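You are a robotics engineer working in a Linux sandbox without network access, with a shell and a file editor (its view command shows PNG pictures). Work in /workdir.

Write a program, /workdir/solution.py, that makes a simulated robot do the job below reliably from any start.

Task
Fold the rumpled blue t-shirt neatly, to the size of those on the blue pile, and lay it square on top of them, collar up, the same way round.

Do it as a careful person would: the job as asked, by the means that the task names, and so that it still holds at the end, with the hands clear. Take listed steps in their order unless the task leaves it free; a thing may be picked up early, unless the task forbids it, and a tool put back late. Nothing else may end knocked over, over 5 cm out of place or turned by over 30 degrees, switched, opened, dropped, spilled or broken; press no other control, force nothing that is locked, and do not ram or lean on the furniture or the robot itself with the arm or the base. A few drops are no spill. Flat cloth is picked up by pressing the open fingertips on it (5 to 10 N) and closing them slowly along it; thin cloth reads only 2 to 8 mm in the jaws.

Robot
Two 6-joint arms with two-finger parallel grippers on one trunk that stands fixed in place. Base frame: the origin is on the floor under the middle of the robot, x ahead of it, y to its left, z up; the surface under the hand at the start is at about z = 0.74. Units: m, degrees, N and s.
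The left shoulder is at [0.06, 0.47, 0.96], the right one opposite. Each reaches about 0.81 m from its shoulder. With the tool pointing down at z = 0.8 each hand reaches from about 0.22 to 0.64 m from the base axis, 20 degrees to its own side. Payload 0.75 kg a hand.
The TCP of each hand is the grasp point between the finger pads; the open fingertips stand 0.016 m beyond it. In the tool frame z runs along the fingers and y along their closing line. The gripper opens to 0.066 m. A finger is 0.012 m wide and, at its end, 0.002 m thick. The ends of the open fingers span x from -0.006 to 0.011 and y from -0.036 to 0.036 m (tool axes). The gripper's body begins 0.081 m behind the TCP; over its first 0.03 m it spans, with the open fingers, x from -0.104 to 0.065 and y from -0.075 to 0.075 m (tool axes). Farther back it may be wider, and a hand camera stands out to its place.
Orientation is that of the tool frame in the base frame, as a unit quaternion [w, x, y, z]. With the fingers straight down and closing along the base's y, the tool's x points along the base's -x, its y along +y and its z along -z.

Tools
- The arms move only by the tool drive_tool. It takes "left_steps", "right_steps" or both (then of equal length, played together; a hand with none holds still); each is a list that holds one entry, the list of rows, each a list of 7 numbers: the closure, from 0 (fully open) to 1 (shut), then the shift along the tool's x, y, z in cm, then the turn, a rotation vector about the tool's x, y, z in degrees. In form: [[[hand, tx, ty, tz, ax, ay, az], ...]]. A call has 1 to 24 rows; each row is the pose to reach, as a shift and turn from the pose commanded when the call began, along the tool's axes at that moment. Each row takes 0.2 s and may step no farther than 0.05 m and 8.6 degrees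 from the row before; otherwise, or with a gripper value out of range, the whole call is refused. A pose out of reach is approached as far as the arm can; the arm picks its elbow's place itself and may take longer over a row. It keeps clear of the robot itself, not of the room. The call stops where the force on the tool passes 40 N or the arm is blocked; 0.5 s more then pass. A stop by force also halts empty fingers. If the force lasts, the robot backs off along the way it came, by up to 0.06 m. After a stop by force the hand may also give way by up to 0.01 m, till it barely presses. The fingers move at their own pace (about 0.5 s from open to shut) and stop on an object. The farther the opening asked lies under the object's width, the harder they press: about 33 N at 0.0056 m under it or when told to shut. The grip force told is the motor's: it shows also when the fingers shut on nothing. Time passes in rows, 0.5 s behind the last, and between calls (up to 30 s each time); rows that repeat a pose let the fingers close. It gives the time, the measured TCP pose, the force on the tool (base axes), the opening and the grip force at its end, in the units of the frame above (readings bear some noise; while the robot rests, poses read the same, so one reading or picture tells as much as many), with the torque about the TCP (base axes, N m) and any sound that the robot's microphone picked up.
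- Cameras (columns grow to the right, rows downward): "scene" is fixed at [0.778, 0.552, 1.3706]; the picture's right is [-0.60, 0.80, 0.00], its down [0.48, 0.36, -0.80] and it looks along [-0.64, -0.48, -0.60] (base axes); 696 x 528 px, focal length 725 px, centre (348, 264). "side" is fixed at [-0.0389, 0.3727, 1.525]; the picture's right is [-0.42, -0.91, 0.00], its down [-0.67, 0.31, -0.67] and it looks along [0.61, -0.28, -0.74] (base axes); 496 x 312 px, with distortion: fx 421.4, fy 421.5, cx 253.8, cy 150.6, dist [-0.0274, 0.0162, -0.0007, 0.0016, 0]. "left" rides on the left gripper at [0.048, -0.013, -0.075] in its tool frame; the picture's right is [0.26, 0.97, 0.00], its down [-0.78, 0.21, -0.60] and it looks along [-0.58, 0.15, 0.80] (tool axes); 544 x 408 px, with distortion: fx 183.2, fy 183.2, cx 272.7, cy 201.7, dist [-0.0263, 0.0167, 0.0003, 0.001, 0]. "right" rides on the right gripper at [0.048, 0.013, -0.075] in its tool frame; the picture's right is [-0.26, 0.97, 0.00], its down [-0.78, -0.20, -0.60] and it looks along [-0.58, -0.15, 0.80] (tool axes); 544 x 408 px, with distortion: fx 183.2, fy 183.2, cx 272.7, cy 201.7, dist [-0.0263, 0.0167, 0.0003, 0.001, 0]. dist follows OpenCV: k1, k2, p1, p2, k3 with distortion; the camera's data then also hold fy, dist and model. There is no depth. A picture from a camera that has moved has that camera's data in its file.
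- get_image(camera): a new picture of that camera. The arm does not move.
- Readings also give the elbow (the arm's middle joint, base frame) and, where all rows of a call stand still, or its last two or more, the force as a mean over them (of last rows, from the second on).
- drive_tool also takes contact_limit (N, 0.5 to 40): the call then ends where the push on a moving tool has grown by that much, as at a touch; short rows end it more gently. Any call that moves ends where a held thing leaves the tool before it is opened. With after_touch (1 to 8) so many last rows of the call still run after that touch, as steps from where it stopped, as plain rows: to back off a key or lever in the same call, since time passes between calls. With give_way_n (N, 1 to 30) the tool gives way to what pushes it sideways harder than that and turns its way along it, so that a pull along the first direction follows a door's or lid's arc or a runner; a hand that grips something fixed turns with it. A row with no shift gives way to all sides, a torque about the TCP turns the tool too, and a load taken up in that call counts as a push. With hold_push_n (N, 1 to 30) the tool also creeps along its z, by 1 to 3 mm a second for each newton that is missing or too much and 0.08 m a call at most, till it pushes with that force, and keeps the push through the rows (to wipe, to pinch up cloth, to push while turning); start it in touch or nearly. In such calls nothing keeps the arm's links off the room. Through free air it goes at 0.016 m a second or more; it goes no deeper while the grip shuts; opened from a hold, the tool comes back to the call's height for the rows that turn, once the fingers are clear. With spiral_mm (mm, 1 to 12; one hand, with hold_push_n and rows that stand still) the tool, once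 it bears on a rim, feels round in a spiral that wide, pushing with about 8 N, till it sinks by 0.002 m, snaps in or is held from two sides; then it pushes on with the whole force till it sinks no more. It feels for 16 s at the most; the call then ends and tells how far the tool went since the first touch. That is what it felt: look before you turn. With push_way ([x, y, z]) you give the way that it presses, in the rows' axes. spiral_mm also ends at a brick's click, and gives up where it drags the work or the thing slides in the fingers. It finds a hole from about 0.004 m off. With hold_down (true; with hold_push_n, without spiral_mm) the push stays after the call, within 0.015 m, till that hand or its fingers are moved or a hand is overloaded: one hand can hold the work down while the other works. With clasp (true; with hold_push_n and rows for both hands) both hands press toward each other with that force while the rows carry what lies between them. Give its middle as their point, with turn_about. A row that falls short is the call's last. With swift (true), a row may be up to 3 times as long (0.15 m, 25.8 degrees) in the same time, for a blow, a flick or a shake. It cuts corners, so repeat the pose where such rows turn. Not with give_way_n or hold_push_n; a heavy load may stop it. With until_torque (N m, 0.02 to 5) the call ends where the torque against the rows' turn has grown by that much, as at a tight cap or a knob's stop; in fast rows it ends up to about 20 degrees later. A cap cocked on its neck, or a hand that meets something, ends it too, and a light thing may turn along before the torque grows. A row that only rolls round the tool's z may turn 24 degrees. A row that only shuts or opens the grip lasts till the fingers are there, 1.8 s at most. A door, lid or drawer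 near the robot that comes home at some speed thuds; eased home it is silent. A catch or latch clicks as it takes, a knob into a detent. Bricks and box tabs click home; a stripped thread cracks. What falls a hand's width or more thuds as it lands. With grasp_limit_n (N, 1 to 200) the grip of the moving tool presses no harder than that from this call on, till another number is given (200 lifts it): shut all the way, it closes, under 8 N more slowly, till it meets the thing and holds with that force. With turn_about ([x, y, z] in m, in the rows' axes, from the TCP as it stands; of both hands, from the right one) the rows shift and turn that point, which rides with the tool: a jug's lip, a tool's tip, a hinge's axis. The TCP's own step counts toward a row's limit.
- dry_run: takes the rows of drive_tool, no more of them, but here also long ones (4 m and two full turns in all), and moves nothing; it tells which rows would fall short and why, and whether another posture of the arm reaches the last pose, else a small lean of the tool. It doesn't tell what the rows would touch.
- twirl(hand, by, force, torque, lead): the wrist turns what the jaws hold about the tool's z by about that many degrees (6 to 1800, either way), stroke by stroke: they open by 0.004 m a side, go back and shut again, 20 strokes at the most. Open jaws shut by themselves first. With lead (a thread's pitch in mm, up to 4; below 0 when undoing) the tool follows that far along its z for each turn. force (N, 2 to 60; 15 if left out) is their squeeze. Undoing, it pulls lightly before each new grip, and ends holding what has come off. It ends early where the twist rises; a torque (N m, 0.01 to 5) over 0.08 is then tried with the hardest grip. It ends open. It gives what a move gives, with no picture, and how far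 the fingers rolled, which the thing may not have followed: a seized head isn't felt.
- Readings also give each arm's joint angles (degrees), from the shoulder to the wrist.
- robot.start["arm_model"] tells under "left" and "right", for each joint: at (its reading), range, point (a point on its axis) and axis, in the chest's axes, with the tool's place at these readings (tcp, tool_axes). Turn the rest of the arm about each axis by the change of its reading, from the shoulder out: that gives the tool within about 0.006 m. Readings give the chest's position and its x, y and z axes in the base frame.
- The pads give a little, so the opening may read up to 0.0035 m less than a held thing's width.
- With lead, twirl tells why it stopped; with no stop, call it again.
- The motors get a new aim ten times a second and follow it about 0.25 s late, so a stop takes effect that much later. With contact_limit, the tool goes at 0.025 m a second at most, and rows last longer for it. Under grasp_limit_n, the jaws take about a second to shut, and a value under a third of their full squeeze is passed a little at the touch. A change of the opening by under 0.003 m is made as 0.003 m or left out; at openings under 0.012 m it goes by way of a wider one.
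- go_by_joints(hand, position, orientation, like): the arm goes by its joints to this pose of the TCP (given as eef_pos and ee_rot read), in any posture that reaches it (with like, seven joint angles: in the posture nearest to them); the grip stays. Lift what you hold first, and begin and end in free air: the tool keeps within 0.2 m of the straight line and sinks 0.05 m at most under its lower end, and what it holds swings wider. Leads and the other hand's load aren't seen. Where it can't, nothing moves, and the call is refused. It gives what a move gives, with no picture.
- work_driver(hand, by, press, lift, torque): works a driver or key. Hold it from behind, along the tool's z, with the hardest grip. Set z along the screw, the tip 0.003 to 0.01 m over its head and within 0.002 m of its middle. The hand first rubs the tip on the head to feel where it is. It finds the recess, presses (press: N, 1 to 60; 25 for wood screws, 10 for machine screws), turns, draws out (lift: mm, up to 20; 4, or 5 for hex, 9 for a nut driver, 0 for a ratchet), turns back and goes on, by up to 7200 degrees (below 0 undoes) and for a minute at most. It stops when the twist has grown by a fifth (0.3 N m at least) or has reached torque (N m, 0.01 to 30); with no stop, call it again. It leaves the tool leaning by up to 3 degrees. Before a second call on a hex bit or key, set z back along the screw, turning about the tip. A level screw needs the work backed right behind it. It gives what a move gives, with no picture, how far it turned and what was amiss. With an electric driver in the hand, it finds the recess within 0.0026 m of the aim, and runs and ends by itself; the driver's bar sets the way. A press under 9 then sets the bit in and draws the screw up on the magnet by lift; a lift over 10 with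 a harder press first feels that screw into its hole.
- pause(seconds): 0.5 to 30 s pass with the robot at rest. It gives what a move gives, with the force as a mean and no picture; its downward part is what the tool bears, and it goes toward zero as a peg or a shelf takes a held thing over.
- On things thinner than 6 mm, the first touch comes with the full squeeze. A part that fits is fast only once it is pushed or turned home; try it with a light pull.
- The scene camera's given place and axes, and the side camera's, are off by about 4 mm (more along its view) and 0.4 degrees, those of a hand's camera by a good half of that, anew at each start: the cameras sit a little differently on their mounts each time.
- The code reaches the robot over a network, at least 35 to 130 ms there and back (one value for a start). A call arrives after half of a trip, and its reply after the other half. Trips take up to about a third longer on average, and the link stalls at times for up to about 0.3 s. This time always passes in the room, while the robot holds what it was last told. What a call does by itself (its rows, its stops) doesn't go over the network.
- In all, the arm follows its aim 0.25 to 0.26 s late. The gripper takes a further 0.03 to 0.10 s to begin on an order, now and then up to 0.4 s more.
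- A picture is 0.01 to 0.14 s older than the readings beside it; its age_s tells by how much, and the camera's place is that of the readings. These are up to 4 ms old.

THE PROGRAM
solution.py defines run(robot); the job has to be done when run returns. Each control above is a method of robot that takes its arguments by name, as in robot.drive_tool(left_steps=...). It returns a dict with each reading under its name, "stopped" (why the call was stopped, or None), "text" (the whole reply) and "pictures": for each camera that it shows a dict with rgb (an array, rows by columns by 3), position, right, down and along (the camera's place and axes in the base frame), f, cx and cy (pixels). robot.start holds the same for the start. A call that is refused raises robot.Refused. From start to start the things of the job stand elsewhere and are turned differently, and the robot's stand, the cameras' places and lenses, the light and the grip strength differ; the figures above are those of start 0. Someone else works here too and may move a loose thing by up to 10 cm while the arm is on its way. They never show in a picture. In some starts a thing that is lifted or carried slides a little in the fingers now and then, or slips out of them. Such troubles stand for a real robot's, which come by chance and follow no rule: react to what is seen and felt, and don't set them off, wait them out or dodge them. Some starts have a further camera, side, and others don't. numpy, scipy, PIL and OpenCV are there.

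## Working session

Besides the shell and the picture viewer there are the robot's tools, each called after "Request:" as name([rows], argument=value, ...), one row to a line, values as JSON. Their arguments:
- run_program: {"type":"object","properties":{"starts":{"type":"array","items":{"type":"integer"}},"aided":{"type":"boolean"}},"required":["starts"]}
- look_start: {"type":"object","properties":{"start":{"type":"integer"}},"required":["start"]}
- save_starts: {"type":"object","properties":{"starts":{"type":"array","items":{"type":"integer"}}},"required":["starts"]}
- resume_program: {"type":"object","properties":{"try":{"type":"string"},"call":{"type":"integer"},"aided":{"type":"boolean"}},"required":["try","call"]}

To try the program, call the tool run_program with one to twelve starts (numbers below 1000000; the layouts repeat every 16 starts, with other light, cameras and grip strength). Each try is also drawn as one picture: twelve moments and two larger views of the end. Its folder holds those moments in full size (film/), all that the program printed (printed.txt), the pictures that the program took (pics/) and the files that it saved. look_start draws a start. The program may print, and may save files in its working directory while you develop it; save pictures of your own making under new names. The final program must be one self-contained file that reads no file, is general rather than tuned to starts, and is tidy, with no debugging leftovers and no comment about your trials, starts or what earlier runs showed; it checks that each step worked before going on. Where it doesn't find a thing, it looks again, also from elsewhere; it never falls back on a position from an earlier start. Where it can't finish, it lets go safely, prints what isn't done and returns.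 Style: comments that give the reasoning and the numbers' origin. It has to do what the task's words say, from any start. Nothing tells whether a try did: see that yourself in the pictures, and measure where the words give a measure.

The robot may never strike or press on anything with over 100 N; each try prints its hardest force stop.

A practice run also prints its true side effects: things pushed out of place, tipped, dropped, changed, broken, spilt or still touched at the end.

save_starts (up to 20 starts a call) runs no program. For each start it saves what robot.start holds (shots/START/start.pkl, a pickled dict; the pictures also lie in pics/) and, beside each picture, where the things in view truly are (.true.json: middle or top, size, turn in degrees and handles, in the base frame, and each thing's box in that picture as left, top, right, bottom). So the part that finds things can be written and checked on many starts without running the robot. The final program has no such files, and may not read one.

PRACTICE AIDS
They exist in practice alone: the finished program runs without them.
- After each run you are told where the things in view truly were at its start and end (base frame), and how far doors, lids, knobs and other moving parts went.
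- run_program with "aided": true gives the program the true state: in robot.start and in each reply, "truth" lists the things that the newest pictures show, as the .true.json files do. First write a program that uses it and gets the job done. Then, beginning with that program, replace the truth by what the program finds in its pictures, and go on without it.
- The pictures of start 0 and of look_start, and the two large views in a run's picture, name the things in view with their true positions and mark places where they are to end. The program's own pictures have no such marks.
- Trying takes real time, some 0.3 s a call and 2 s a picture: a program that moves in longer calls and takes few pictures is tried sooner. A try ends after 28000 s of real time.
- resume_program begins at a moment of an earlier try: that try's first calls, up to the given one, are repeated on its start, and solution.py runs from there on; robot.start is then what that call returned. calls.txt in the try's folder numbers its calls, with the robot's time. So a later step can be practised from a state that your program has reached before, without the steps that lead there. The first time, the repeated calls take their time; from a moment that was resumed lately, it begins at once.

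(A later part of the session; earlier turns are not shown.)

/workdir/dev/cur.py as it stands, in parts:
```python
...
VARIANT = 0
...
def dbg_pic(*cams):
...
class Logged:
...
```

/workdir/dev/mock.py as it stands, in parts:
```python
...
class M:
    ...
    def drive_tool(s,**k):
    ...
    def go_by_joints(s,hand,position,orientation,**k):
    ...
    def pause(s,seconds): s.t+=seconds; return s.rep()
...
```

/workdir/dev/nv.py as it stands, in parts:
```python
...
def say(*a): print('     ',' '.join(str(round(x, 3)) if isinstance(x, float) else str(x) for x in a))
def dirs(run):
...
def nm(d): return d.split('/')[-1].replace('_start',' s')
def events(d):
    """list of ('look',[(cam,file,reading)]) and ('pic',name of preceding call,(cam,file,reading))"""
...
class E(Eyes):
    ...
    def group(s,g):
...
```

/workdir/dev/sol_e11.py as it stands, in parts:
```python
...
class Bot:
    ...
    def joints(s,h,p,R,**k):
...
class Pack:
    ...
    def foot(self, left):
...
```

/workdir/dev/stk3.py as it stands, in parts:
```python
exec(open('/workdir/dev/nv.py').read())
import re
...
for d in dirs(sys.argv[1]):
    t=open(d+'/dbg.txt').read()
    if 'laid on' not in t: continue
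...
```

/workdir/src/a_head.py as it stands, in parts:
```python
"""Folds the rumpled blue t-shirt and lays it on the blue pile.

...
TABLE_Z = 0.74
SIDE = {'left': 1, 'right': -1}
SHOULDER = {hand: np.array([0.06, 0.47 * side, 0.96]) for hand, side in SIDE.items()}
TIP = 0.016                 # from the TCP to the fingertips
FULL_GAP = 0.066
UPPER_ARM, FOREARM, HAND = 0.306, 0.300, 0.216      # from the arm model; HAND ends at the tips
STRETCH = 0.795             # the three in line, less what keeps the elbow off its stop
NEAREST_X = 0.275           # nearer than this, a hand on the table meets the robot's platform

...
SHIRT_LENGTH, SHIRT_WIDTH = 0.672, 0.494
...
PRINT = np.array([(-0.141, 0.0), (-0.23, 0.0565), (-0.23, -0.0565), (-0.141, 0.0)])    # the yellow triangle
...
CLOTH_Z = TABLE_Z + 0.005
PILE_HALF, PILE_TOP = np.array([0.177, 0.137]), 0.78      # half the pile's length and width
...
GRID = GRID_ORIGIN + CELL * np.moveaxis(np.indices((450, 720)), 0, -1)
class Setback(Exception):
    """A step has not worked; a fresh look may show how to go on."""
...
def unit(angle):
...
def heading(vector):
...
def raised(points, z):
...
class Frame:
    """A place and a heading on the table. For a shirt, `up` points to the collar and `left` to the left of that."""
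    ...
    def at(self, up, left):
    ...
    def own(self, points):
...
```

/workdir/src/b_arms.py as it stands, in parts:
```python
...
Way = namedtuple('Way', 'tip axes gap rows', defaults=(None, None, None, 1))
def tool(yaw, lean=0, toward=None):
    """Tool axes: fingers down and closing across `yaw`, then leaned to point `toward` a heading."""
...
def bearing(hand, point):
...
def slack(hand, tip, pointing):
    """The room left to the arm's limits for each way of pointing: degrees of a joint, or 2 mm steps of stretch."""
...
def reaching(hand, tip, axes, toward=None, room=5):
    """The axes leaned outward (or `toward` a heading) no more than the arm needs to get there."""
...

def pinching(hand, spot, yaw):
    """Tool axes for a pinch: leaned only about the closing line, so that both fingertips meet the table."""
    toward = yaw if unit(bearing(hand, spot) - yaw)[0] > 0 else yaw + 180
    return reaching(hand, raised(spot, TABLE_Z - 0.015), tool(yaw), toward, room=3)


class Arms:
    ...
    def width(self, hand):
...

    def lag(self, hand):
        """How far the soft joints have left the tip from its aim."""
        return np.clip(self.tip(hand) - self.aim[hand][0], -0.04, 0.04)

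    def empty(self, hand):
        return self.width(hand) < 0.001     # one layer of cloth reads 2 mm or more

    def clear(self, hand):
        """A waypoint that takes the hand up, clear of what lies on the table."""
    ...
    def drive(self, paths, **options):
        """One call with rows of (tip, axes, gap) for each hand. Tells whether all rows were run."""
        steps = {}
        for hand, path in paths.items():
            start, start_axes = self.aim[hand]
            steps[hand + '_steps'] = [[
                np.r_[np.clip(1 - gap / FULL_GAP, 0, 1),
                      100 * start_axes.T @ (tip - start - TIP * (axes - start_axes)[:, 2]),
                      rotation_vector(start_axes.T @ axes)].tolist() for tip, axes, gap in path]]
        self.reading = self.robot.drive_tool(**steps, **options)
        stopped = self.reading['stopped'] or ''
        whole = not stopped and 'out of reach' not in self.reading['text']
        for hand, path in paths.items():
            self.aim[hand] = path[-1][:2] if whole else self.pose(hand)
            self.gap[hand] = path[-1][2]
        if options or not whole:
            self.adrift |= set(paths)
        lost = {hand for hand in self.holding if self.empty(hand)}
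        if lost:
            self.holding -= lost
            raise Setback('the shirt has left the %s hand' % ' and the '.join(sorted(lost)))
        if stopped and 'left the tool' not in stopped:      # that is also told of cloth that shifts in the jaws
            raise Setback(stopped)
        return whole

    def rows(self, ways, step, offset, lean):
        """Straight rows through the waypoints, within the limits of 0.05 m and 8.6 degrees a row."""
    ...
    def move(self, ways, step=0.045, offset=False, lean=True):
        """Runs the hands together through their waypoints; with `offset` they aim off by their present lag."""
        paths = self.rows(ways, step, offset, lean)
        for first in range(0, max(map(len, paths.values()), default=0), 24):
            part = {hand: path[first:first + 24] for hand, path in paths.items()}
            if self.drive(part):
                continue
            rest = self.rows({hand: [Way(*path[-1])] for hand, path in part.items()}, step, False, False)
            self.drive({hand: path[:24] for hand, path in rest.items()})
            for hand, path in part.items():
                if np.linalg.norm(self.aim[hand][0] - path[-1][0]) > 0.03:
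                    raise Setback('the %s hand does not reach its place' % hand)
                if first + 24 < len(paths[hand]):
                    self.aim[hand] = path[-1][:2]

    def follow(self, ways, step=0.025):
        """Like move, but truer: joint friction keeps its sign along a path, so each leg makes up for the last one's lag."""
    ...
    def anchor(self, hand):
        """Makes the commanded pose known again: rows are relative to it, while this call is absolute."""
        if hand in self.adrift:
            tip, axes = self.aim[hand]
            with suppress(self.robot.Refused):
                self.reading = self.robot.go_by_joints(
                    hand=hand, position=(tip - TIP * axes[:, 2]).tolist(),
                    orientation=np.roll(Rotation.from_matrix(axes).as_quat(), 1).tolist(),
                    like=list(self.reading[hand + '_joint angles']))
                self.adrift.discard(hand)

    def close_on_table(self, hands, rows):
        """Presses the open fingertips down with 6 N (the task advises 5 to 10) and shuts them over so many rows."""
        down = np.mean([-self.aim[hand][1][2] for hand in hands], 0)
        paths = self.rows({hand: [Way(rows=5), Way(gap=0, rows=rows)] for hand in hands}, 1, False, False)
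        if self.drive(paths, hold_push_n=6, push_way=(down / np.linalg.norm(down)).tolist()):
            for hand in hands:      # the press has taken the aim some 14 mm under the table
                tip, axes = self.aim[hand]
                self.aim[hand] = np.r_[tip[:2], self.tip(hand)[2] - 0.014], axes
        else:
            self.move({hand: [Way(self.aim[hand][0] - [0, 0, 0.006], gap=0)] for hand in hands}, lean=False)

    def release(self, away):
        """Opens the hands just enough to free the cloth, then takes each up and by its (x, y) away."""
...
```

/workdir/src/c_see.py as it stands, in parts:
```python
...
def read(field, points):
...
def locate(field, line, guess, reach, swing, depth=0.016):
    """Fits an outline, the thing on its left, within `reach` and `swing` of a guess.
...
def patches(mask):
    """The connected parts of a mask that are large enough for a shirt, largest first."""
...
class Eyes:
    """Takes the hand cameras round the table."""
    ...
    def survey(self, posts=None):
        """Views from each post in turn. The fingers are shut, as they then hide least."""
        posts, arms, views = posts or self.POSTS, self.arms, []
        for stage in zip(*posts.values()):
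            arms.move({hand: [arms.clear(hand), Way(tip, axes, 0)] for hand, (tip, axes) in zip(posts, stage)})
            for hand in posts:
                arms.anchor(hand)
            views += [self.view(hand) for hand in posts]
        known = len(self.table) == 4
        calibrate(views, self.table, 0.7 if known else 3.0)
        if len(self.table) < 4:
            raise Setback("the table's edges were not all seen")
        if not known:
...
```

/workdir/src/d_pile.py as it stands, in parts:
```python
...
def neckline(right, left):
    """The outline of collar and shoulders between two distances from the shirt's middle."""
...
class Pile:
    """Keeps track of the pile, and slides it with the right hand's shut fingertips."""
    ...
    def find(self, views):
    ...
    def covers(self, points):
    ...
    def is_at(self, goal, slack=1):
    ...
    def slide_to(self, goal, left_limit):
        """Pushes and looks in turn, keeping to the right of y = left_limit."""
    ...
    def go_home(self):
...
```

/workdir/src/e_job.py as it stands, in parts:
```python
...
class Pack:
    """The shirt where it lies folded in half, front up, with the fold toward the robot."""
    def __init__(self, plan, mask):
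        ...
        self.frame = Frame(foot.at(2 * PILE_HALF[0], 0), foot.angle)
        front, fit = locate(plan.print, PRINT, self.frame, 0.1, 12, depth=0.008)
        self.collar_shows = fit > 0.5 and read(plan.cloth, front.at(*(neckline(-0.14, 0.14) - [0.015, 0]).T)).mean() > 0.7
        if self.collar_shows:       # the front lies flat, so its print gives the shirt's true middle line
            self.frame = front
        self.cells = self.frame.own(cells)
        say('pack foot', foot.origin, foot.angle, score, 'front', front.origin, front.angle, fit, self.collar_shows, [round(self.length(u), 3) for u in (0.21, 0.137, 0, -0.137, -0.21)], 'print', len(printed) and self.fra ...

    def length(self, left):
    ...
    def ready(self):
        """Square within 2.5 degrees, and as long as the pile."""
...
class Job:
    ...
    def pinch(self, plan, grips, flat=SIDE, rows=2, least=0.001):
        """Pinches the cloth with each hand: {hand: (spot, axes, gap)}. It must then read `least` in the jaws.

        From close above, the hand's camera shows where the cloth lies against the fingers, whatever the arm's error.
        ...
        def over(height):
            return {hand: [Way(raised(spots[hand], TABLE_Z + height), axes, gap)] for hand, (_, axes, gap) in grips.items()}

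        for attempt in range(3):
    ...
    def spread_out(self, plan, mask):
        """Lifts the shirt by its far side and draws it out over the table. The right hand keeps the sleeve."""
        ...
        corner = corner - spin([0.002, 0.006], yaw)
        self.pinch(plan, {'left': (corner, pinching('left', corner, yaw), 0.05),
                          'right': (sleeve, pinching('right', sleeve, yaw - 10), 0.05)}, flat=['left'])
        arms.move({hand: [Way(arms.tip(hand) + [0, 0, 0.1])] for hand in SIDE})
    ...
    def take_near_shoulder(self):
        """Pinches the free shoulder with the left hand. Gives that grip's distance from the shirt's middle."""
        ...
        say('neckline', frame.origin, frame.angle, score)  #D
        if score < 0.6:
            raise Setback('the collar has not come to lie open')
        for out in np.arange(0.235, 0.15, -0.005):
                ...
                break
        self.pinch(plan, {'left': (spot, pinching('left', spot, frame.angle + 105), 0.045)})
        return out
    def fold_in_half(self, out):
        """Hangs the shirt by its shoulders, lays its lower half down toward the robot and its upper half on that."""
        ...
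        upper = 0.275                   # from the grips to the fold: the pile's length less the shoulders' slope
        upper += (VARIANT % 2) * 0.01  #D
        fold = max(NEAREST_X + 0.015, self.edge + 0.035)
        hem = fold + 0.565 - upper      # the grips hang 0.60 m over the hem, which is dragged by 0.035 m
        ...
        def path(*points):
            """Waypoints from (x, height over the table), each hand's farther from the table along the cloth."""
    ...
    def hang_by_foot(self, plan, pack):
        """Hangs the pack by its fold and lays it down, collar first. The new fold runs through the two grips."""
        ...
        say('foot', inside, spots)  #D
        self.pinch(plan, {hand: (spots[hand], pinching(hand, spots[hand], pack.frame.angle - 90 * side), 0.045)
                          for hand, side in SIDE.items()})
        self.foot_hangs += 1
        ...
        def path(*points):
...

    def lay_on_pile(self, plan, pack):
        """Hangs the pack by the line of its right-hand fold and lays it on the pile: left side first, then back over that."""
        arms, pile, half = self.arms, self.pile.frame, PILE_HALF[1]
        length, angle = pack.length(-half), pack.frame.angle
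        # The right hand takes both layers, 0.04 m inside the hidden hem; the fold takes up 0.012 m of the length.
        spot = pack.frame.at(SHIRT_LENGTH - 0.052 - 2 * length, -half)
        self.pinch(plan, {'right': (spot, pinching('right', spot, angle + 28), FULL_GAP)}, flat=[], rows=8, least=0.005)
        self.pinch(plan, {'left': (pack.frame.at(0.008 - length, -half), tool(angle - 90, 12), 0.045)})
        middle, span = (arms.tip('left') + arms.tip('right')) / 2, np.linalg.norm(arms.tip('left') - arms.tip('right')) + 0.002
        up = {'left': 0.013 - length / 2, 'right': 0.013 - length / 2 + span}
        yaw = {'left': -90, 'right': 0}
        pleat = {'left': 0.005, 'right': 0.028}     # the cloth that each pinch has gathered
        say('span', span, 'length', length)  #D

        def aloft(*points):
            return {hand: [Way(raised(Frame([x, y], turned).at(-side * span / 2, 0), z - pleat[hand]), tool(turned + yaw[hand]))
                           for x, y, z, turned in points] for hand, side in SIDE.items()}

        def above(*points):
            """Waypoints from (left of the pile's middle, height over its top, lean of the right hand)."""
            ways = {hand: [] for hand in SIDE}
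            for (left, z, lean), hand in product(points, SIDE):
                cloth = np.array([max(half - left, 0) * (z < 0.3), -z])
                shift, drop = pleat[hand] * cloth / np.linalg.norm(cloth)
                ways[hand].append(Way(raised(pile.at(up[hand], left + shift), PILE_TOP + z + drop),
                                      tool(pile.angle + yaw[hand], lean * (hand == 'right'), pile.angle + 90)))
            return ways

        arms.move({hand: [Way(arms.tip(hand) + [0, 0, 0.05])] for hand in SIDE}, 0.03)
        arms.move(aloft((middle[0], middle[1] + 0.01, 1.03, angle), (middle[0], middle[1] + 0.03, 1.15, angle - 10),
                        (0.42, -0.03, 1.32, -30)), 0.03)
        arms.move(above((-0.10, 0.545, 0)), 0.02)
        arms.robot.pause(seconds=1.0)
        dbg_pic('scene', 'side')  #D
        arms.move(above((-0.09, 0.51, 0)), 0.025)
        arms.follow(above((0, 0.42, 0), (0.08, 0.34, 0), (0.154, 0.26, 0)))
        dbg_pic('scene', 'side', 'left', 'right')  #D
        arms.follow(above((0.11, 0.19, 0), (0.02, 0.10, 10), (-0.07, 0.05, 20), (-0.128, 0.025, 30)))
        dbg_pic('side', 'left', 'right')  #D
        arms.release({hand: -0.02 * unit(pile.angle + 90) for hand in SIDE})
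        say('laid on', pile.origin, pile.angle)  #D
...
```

View /workdir/dev/v.png

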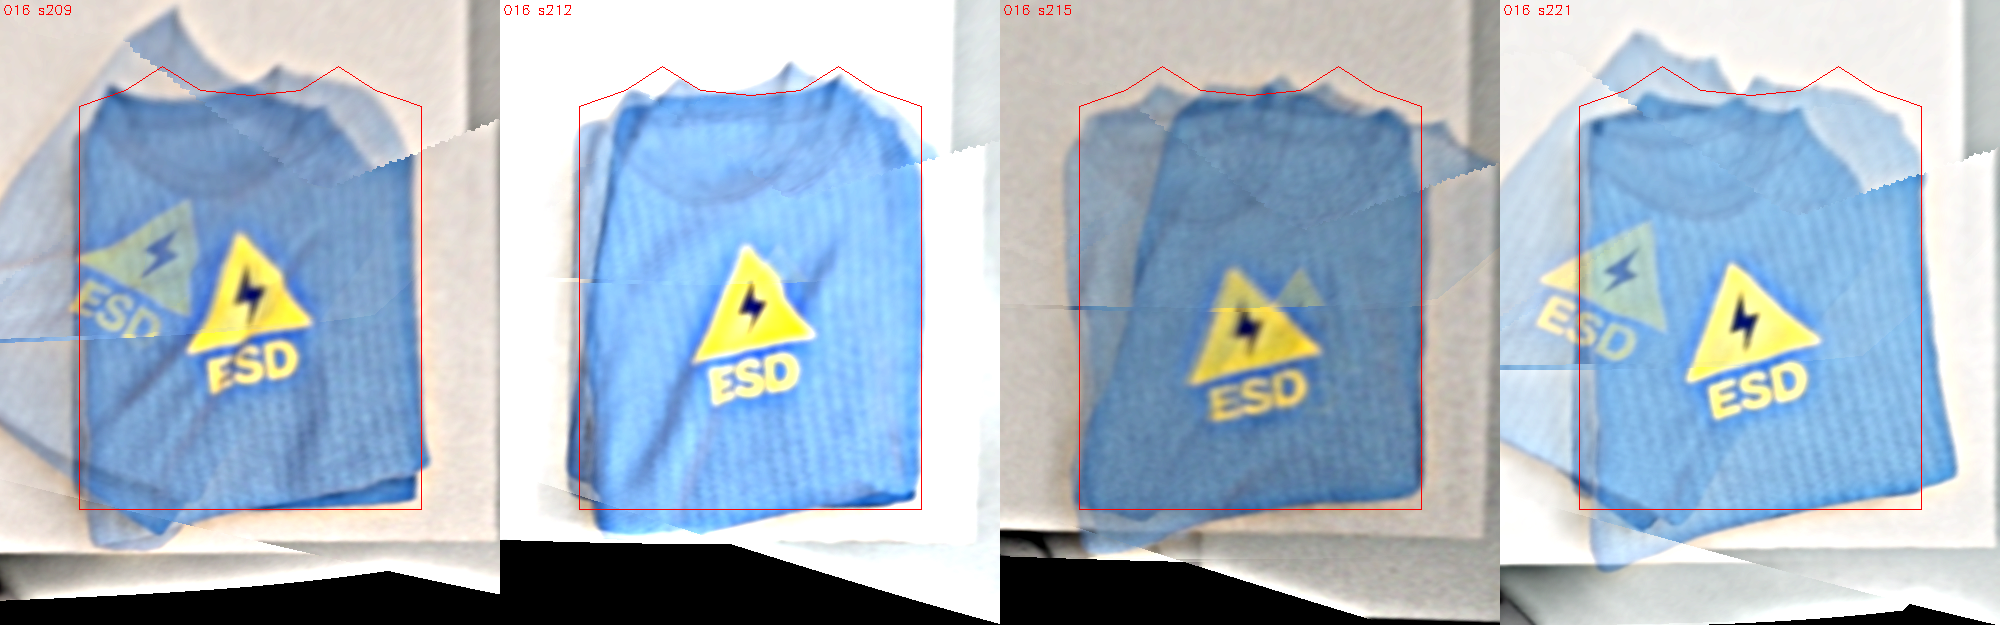

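View /workdir/runs/016_start221/film.png

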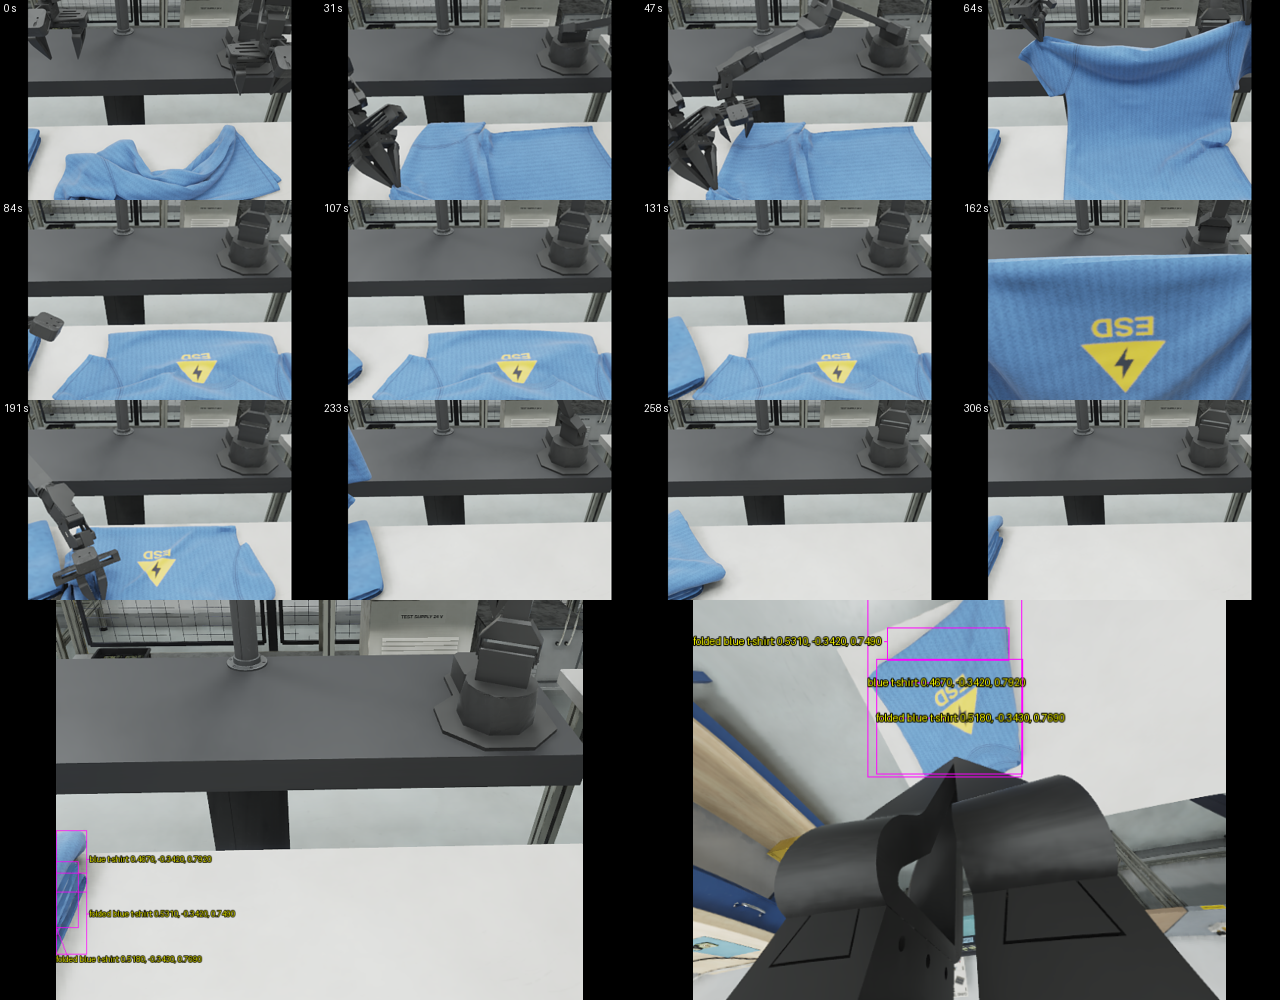

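```bash
cd /workdir; cp -r src dev/src016; python - <<'E'
import re
def sub(f,a,b):
    t=open('src/'+f).read(); assert t.count(a)==1,(f,a,t.count(a)); open('src/'+f,'w').write(t.replace(a,b))
sub('a_head.py','STRETCH = 0.795             #','STRETCH = 0.80              #')
# ---- arms
sub('b_arms.py','''def pinching(hand, spot, yaw):
    """Tool axes for a pinch: leaned only about the closing line, so that both fingertips meet the table."""
    toward = yaw if unit(bearing(hand, spot) - yaw)[0] > 0 else yaw + 180
    return reaching(hand, raised(spot, TABLE_Z - 0.015), tool(yaw), toward, room=3)
''','''def pinching(hand, spot, yaw, lean):
    """Tool axes for a pinch, leaned only about the closing line, so that both fingertips meet the table.

    Where that lean does not reach the spot, the hand is first turned toward the arm's own line.
    """
    tip, aside = raised(spot, TABLE_Z - 0.015), (bearing(hand, spot) - yaw + 90) % 180 - 90
    for turned in yaw + aside * np.linspace(0, 1, 16):
        toward = turned if unit(bearing(hand, spot) - turned)[0] > 0 else turned + 180
        axes = reaching(hand, tip, tool(turned, lean, toward), toward, room=3)
        if slack(hand, tip, axes[None, :, 2])[0] >= (3 if axes[2, 2] < -0.85 else np.inf):
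            break
    return axes
''')
sub('b_arms.py',"return self.width(hand) < 0.001     # one layer of cloth reads 2 mm or more","return self.width(hand) < 0.0003    # even a single squeezed layer of cloth reads more")
sub('b_arms.py','''        self.reading = self.robot.drive_tool(**steps, **options)
        stopped''','''        try:
            self.reading = self.robot.drive_tool(**steps, **options)
        except self.robot.Refused as refusal:
            raise Setback(str(refusal)) from None
        stopped''')
sub('b_arms.py','''            self.gap[hand] = path[-1][2]
        if options or not whole:
            self.adrift |= set(paths)
''','''            self.gap[hand] = path[-1][2]
            if options or not whole or self.joints(hand)[ELBOW] < STRAIGHT:
                self.adrift.add(hand)
''')
sub('b_arms.py','''        if stopped and 'left the tool' not in stopped:      # that is also told of cloth that shifts in the jaws
''','''        if stopped and not options and 'left the tool' not in stopped:     # that is also told of cloth shifting in the jaws
''')
sub('b_arms.py','''    def lag(self, hand):''','''    def joints(self, hand):
        return list(self.reading[hand + '_joint angles'])

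    def lag(self, hand):''')
sub('b_arms.py','''        paths = self.rows(ways, step, offset, lean)
        for first''','''        for hand in self.adrift & set(ways):
            if self.tip(hand)[2] > TABLE_Z + 0.02:
                self.anchor(hand)
        paths = self.rows(ways, step, offset, lean)
        for first''')
sub('b_arms.py','''        """Makes the commanded pose known again: rows are relative to it, while this call is absolute."""
        if hand in self.adrift:
            tip, axes = self.aim[hand]
            with suppress(self.robot.Refused):
                self.reading = self.robot.go_by_joints(
                    hand=hand, position=(tip - TIP * axes[:, 2]).tolist(),
                    orientation=np.roll(Rotation.from_matrix(axes).as_quat(), 1).tolist(),
                    like=list(self.reading[hand + '_joint angles']))
                self.adrift.discard(hand)
''','''        """Makes the commanded pose known again: rows are relative to it, while this call is absolute.

        It also bends an elbow back that has passed through straight, from where rows would not get on.
        """
        (tip, axes), like = self.aim[hand], self.joints(hand)
        if like[ELBOW] < STRAIGHT:
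            like[ELBOW], tip = 45, tip + 0.02 * (SHOULDER[hand] - tip)
        with suppress(self.robot.Refused):
            self.reading = self.robot.go_by_joints(hand=hand, position=(tip - TIP * axes[:, 2]).tolist(), like=like,
                                                   orientation=np.roll(Rotation.from_matrix(axes).as_quat(), 1).tolist())
            self.aim[hand] = tip, axes
            self.adrift.discard(hand)
''')
sub('b_arms.py','''        else:
            self.move({hand: [Way(self.aim[hand][0] - [0, 0, 0.006], gap=0)] for hand in hands}, lean=False)
''','''        else:                       # the call was stopped midway: an aim under the table keeps up the press
            self.gap.update({hand: max(self.width(hand) - 0.01, 0) for hand in hands})
            self.move({hand: [Way(np.r_[self.aim[hand][0][:2], min(self.tip(hand)[2], CLOTH_Z) - 0.006], gap=0, rows=3)]
                       for hand in hands}, lean=False)
''')
sub('a_head.py',"NEAREST_X = 0.275 ","ELBOW, STRAIGHT = 3, 13     # the elbow's place among the joints, and its reading when about straight\nNEAREST_X = 0.275 ")
sub('c_see.py','''            for hand in posts:
                arms.anchor(hand)
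''','')
# ---- pile
sub('d_pile.py','''        if score < 0.6:
            raise Setback('the pile is not to be seen')''','''        if score < 0.4:     # a shirt on top blurs the outline
            raise Setback('the pile is not to be seen')''')
# ---- job
sub('e_job.py','''        front, fit = locate(plan.print, PRINT, self.frame, 0.1, 12, depth=0.008)
        self.collar_shows = fit > 0.5 and read(plan.cloth, front.at(*(neckline(-0.14, 0.14) - [0.015, 0]).T)).mean() > 0.7
        if self.collar_shows:       # the front lies flat, so its print gives the shirt's true middle line
            self.frame = front
''','''        front, fit = locate(plan.print, PRINT, self.frame, 0.1, 12, depth=0.008)
        # The collar lies open if the neckline shows where the print says it should.
        collar, match = locate(plan.cloth, neckline(-0.13, 0.13), front, 0.014, 6, depth=0.012)
        self.collar_shows = fit > 0.4 and match > 0.6
        if self.collar_shows:
            self.frame = Frame(collar.origin, heading(collar.origin - foot.origin))
''')
sub('e_job.py',"front.angle, fit, self.collar_shows,","front.angle, fit, 'collar', collar.origin, collar.angle, match, 'axis', self.frame.angle, self.collar_shows,")
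sub('e_job.py','''        """Pinches the cloth with each hand: {hand: (spot, axes, gap)}. It must then read `least` in the jaws.
''','''        """Pinches the cloth with each hand: {hand: (spot, yaw, least lean, gap)}. It should read `least` in the jaws.
''')
sub('e_job.py','''            return {hand: [Way(raised(spots[hand], TABLE_Z + height), axes, gap)] for hand, (_, axes, gap) in grips.items()}
''','''            return {hand: [Way(raised(spots[hand], TABLE_Z + height), pinching(hand, spots[hand], yaw, lean), gap)]
                    for hand, (_, yaw, lean, gap) in grips.items()}
''')
sub('e_job.py','''        self.pinch(plan, {'left': (corner, pinching('left', corner, yaw), 0.05),
                          'right': (sleeve, pinching('right', sleeve, yaw - 10), 0.05)}, flat=['left'])''','''        self.pinch(plan, {'left': (corner, yaw, 0, 0.05), 'right': (sleeve, yaw - 10, 0, 0.05)}, flat=['left'], rows=3)''')
sub('e_job.py',"(spot, pinching('left', spot, frame.angle + 105), 0.045)","(spot, frame.angle + 105, 0, 0.045)")
sub('e_job.py',"        upper += (VARIANT % 2) * 0.01  #D\n","")
sub('e_job.py','''        self.pinch(plan, {hand: (spots[hand], pinching(hand, spots[hand], pack.frame.angle - 90 * side), 0.045)
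                          for hand, side in SIDE.items()})''','''        self.pinch(plan, {hand: (spots[hand], pack.frame.angle - 90 * side, 0, 0.045) for hand, side in SIDE.items()})''')
t=open('src/e_job.py').read(); i=t.index('    def lay_on_pile'); 
t=t[:i]+'''    def lay_on_pile(self, plan, pack):
        """Hangs the pack by the line of its right-hand fold and lays it on the pile: left side first, then back over that."""
        arms, pile = self.arms, self.pile.frame
        # A fold bulges 0.02 m beyond the line it hung by. The left hand's grip on the foot takes up as much itself.
        line, angle = 0.019 - PILE_HALF[1], pack.frame.angle
        length = pack.length(line)
        # The right hand takes both layers, 0.04 m inside the hidden hem; the fold takes up 0.012 m of the length.
        spot = pack.frame.at(SHIRT_LENGTH - 0.052 - 2 * length, line)
        self.pinch(plan, {'right': (spot, angle + 28, 0, FULL_GAP)}, flat=[], rows=8, least=0.005)
        self.pinch(plan, {'left': (pack.frame.at(0.008 - length, -PILE_HALF[1]), angle - 90, 12, 0.045)})
        middle, span = (arms.tip('left') + arms.tip('right')) / 2, np.linalg.norm(arms.tip('left') - arms.tip('right')) + 0.002
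        yaw = {'left': -90, 'right': 0}
        slant = 0.05 * (VARIANT % 2)
        say('span', span, 'length', length, 'slant', slant)  #D

        def aloft(*points):
            return {hand: [Way(raised(Frame([x, y], turned).at(-side * span / 2, 0), z), tool(turned + yaw[hand]))
                           for x, y, z, turned in points] for hand, side in SIDE.items()}

        def above(*points):
            """Waypoints from (left of the pile's middle, height over its top, lean of the right hand)."""
            ways = {hand: [] for hand in SIDE}
            for left, z, lean in points:
                # The collar's weight slants the hanging pack toward its foot. The hands make up for that as far as the left reaches.
                ups = 0.008 - length / 2 + slant * z - np.arange(0, 0.06, 0.002)
                reach = np.linalg.norm(raised(pile.at(ups, left), PILE_TOP + z) - SHOULDER['left'], axis=1)
                up = ups[np.argmin(np.maximum(reach, STRETCH - 0.004))]
                ways['left'].append(Way(raised(pile.at(up, left), PILE_TOP + z), tool(pile.angle + yaw['left'])))
                ways['right'].append(Way(raised(pile.at(up + span, left), PILE_TOP + z), tool(pile.angle, lean, pile.angle + 90)))
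            return ways

        arms.move({hand: [Way(arms.tip(hand) + [0, 0, 0.06])] for hand in SIDE}, 0.03)
        arms.move(aloft((middle[0], middle[1] + 0.01, 1.02, angle), (middle[0], middle[1] + 0.03, 1.14, angle - 10),
                        (0.42, -0.03, 1.31, -30)), 0.03)
        arms.move(above((-0.10, 0.54, 0)), 0.02)
        arms.robot.pause(seconds=1.0)
        dbg_pic('scene', 'side', 'left')  #D
        arms.move(above((-0.09, 0.505, 0)), 0.025)
        arms.follow(above((0, 0.415, 0)))
        dbg_pic('left', 'right')  #D
        arms.follow(above((0.08, 0.335, 0), (0.154, 0.255, 0)))
        dbg_pic('scene', 'side', 'left', 'right')  #D
        arms.follow(above((0.112, 0.185, 0), (0.024, 0.097, 10), (-0.065, 0.049, 20), (line - 0.004, 0.025, 30)))
        dbg_pic('side', 'left', 'right')  #D
        arms.release({hand: -0.02 * unit(pile.angle + 90) for hand in SIDE})
        say('laid on', pile.origin, pile.angle)  #D
        self.laid, self.pile.rim_z = True, PILE_TOP
        arms.move({'left': [Way([0.38, 0.05, 1.02], tool(-40, 10), 0), Way(*Eyes.POSTS['left'][0])]})

    def stack_faults(self):
        """Looks down on the pile and names what is amiss with the shirt on it."""
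        pile = self.pile.frame
        posts = [(raised(pile.origin + [ahead, 0], 1.16), tool(0)) for ahead in (-0.1, 0.06)]
        plan = self.eyes.plan(self.eyes.survey({'right': posts}), PILE_TOP + 0.015)
        front, score = locate(plan.print, PRINT, Frame(pile.at(PILE_HALF[0], 0), pile.angle), 0.1, 20, depth=0.008)
        shift = pile.own(front.at(*PRINT[:3].mean(0))) - PRINT[:3].mean(0) - [PILE_HALF[0], 0]
        overhang = max(((np.abs(pile.own(GRID[mask])) - PILE_HALF).max() for mask in patches(plan.cloth > 0)), default=0)
        say('stack', shift, front.angle - pile.angle, score, 'overhang', overhang)  #D
        checks = {'its front does not show on top': score < 0.3, 'it lies off the middle': np.abs(shift).max() > 0.025,
                  'it lies askew': abs(front.angle - pile.angle) > 8, 'it sticks out over the pile': overhang > 0.025}
        return [fault for fault, found in checks.items() if found]

    def next_step(self):
        views = self.eyes.survey()
        self.pile.find(views)
        plan = self.eyes.plan(views, CLOTH_Z)
        plan.cloth[self.pile.covers(GRID)] = 0
        masks = patches(plan.cloth > 0)
        if not masks:
            raise Setback('the shirt is not to be seen')
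        pack = Pack(plan, masks[0])
        turned = Frame([0.35 + 0.4 * self.edge, -0.30], -76)
        if not pack.found:
            self.spreads = getattr(self, 'spreads', 0) + 1  #D
            if self.spreads > 2: raise SystemExit  #D
            self.pile.go_home()
            self.spread_out(plan, masks[0])
            self.fold_in_half(self.take_near_shoulder())
        elif not self.pile.is_at(turned, slack=2):
            self.pile.slide_to(turned, GRID[masks[0]][:, 1].min())
        elif not pack.ready() and self.foot_hangs < 2:
            self.hang_by_foot(plan, pack)
        else:
            self.lay_on_pile(plan, pack)

    def let_go(self):
        """Lays what the hands still hold down in the middle of the table, and takes them away open."""
        arms = self.arms
        held, arms.holding = arms.holding, set()
        if any(arms.tip(hand)[2] > TABLE_Z + 0.05 for hand in held):
            middle = np.mean([arms.tip(hand) for hand in held], 0)
            place = np.array([0.45, 0.15 + 0.15 * np.mean([SIDE[hand] for hand in held])])
            with suppress(Setback):
                arms.move({hand: [Way(raised(place + (arms.tip(hand) - middle)[:2], z)) for z in (middle[2], TABLE_Z + 0.05)]
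                           for hand in held})
        with suppress(Setback):
            arms.release({hand: [0, 0] for hand in SIDE if hand in held or arms.tip(hand)[2] < TABLE_Z + 0.1})

    def attempt(self, step):
        """Runs a step and gives its result. After a setback, the hands are left empty and clear."""
        try:
            return step()
        except Setback as trouble:
            print('Setback:', trouble)
            say('SETBACK', trouble)  #D
            self.let_go()
        except SystemExit: self.stop = True  #D


def run(robot):
    robot = Logged(robot)  #D
    job = Job(robot)
    Logged.job = job  #D
    for _ in range(9):
        if getattr(job, 'stop', 0): break  #D
        if not job.laid:
            job.attempt(job.next_step)
    if job.laid: job.attempt(job.stack_faults); dbg_pic('scene', 'side')  #D
    for _ in range(2):
        job.attempt(job.pile.go_home)
    faults = job.attempt(job.stack_faults) if job.laid else ['it is not on the pile']
    if faults is None:
        print('The shirt was laid on the pile, but the result could not be checked.')
    elif faults:
        print('Not done with the shirt:', '; '.join(faults))
    else:
        print('The shirt lies folded on the pile.')
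    if job.pile.home:
        print('Not done: the pile is not back in its place.')
'''
open('src/e_job.py','w').write(t)
E
bash src/build.sh; cat > dev/t5.py <<'E'
exec(open('/workdir/dev/nv.py').read())
np.set_printoptions(precision=3,suppress=True,linewidth=220,legacy='1.25')
for d in dirs(sys.argv[1]):
    t=open(d+'/dbg.txt').read()
    if 'half:' not in t: continue
    L=[g for k,g in events(d) if k=='look' and len(g)>=4 and {'left','right'}<={x[0] for x in g}]; e=E(); e.group(L[0]); print(nm(d))
    for g in L[1:]:
        V=e.group(g); P=Pile(None,e)
        try: P.find(V)
        except Setback: continue
        plan=e.plan(V,CLOTH_Z); plan.cloth[P.covers(GRID)]=0; m=patches(plan.cloth>0)
        if m:
            k=Pack(plan,m[0]); tr=[x for x in g[-1][2].get('truth',[]) if x['name']=='blue t-shirt']
            print('         ready',k.ready(), tr and k.frame.own(np.array(tr[0]['neck'][:2])))
E
S=209,212,215,221 python dev/t5.py 016 | grep -v "pile \[" | cut -c1-260
```

```text
016 s209
      pack foot [0.342 0.223] 0.0 0.9290302 front [0.696 0.217] -2.5 0.51169705 collar [0.672 0.217] -9.5 0.082559526 axis 0.0 False [0.35, 0.354, 0.358, 0.354, 0.348] print [-0.214  0.005]
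         ready False [-0.187  0.027]
      pack foot [0.342 0.223] 0.0 0.9348627 front [0.696 0.217] -2.5 0.52281606 collar [0.671 0.211] -8.5 0.08299636 axis 0.0 False [0.352, 0.354, 0.356, 0.352, 0.348] print [-0.212  0.005]
         ready False [-0.187  0.027]
      pack foot [0.316 0.125] -1.5 0.96428627 front [0.677 0.113] -3.0 0.69195354 collar [0.681 0.119] -0.5 0.86371386 axis -0.912 True [0.363, 0.364, 0.366, 0.365, 0.364] print [-0.204  0.   ]
         ready True [-0.019  0.011]
016 s212
      pack foot [0.284 0.268] 0.5 0.91642535 front [0.66  0.275] -0.5 0.46975216 collar [0.633 0.254] -8.5 0.006518836 axis 0.5 False [0.348, 0.355, 0.354, 0.353, 0.352] print [-0.194  0.013]
         ready False [-0.173  0.022]
      pack foot [0.282 0.269] 0.5 0.915085 front [0.66  0.275] 0.0 0.4690019 collar [0.633 0.254] -8.0 0.006518836 axis 0.5 False [0.346, 0.353, 0.352, 0.353, 0.35] print [-0.193  0.012]
         ready False [-0.171  0.021]
      pack foot [0.278 0.157] -1.0 0.87507045 front [0.67  0.162] 0.0 0.69889235 collar [0.676 0.151] -2.0 0.8062816 axis -0.727 True [0.39, 0.396, 0.398, 0.396, 0.387] print [-0.209  0.008]
         ready False [-0.017  0.002]
      pack foot [0.31  0.156] -0.5 0.89780605 front [0.673 0.138] -5.0 0.746146 collar [0.679 0.14 ] -4.0 0.8484399 axis -2.506 True [0.373, 0.373, 0.372, 0.364, 0.358] print [-0.208  0.008]
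         ready True [-0.019  0.002]
016 s215
      pack foot [0.298 0.268] 2.5 0.9130668 front [0.655 0.26 ] -3.0 0.5041313 collar [0.63  0.252] -11.0 0.09325143 axis 2.5 False [0.351, 0.353, 0.35, 0.354, 0.353] print [-0.206  0.001]
         ready False [-0.176  0.006]
      pack foot [0.298 0.269] 2.5 0.9092442 front [0.655 0.268] -1.0 0.48633635 collar [0.629 0.25 ] -9.0 0.08132427 axis 2.5 False [0.351, 0.354, 0.35, 0.354, 0.353] print [-0.205  0.001]
         ready False [-0.176  0.005]
      pack foot [0.294 0.159] 0.0 0.91487753 front [0.663 0.145] -3.0 0.6423684 collar [0.668 0.149] -4.0 0.8744349 axis -1.65 True [0.38, 0.374, 0.374, 0.37, 0.366] print [-0.205  0.001]
         ready True [-0.017 -0.002]
      pack foot [0.306 0.157] 0.0 0.9419278 front [0.662 0.163] 1.5 0.64180464 collar [0.662 0.165] -1.0 0.8802436 axis 1.299 True [0.349, 0.353, 0.356, 0.359, 0.359] print [-0.201 -0.002]
         ready True [-0.017 -0.003]
016 s221
      pack foot [0.338 0.235] -1.5 0.8710039 front [0.696 0.217] -3.0 0.4927534 collar [0.669 0.197] -7.5 0.09195533 axis -1.5 False [0.342, 0.354, 0.359, 0.353, 0.347] print [-0.206  0.006]
         ready False [-0.17   0.018]
      pack foot [0.338 0.234] -1.5 0.87175864 front [0.696 0.216] -3.0 0.49622393 collar [0.668 0.196] -7.5 0.09424518 axis -1.5 False [0.342, 0.352, 0.358, 0.351, 0.345] print [-0.205  0.007]
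         ready False [-0.17   0.019]
      pack foot [0.312 0.133] -1.0 0.9570958 front [0.664 0.135] -0.5 0.5926941 collar [0.678 0.143] 2.0 0.8723021 axis 1.6 True [0.352, 0.358, 0.366, 0.372, 0.371] print [-0.208 -0.   ]
         ready False [-0.019  0.003]
```

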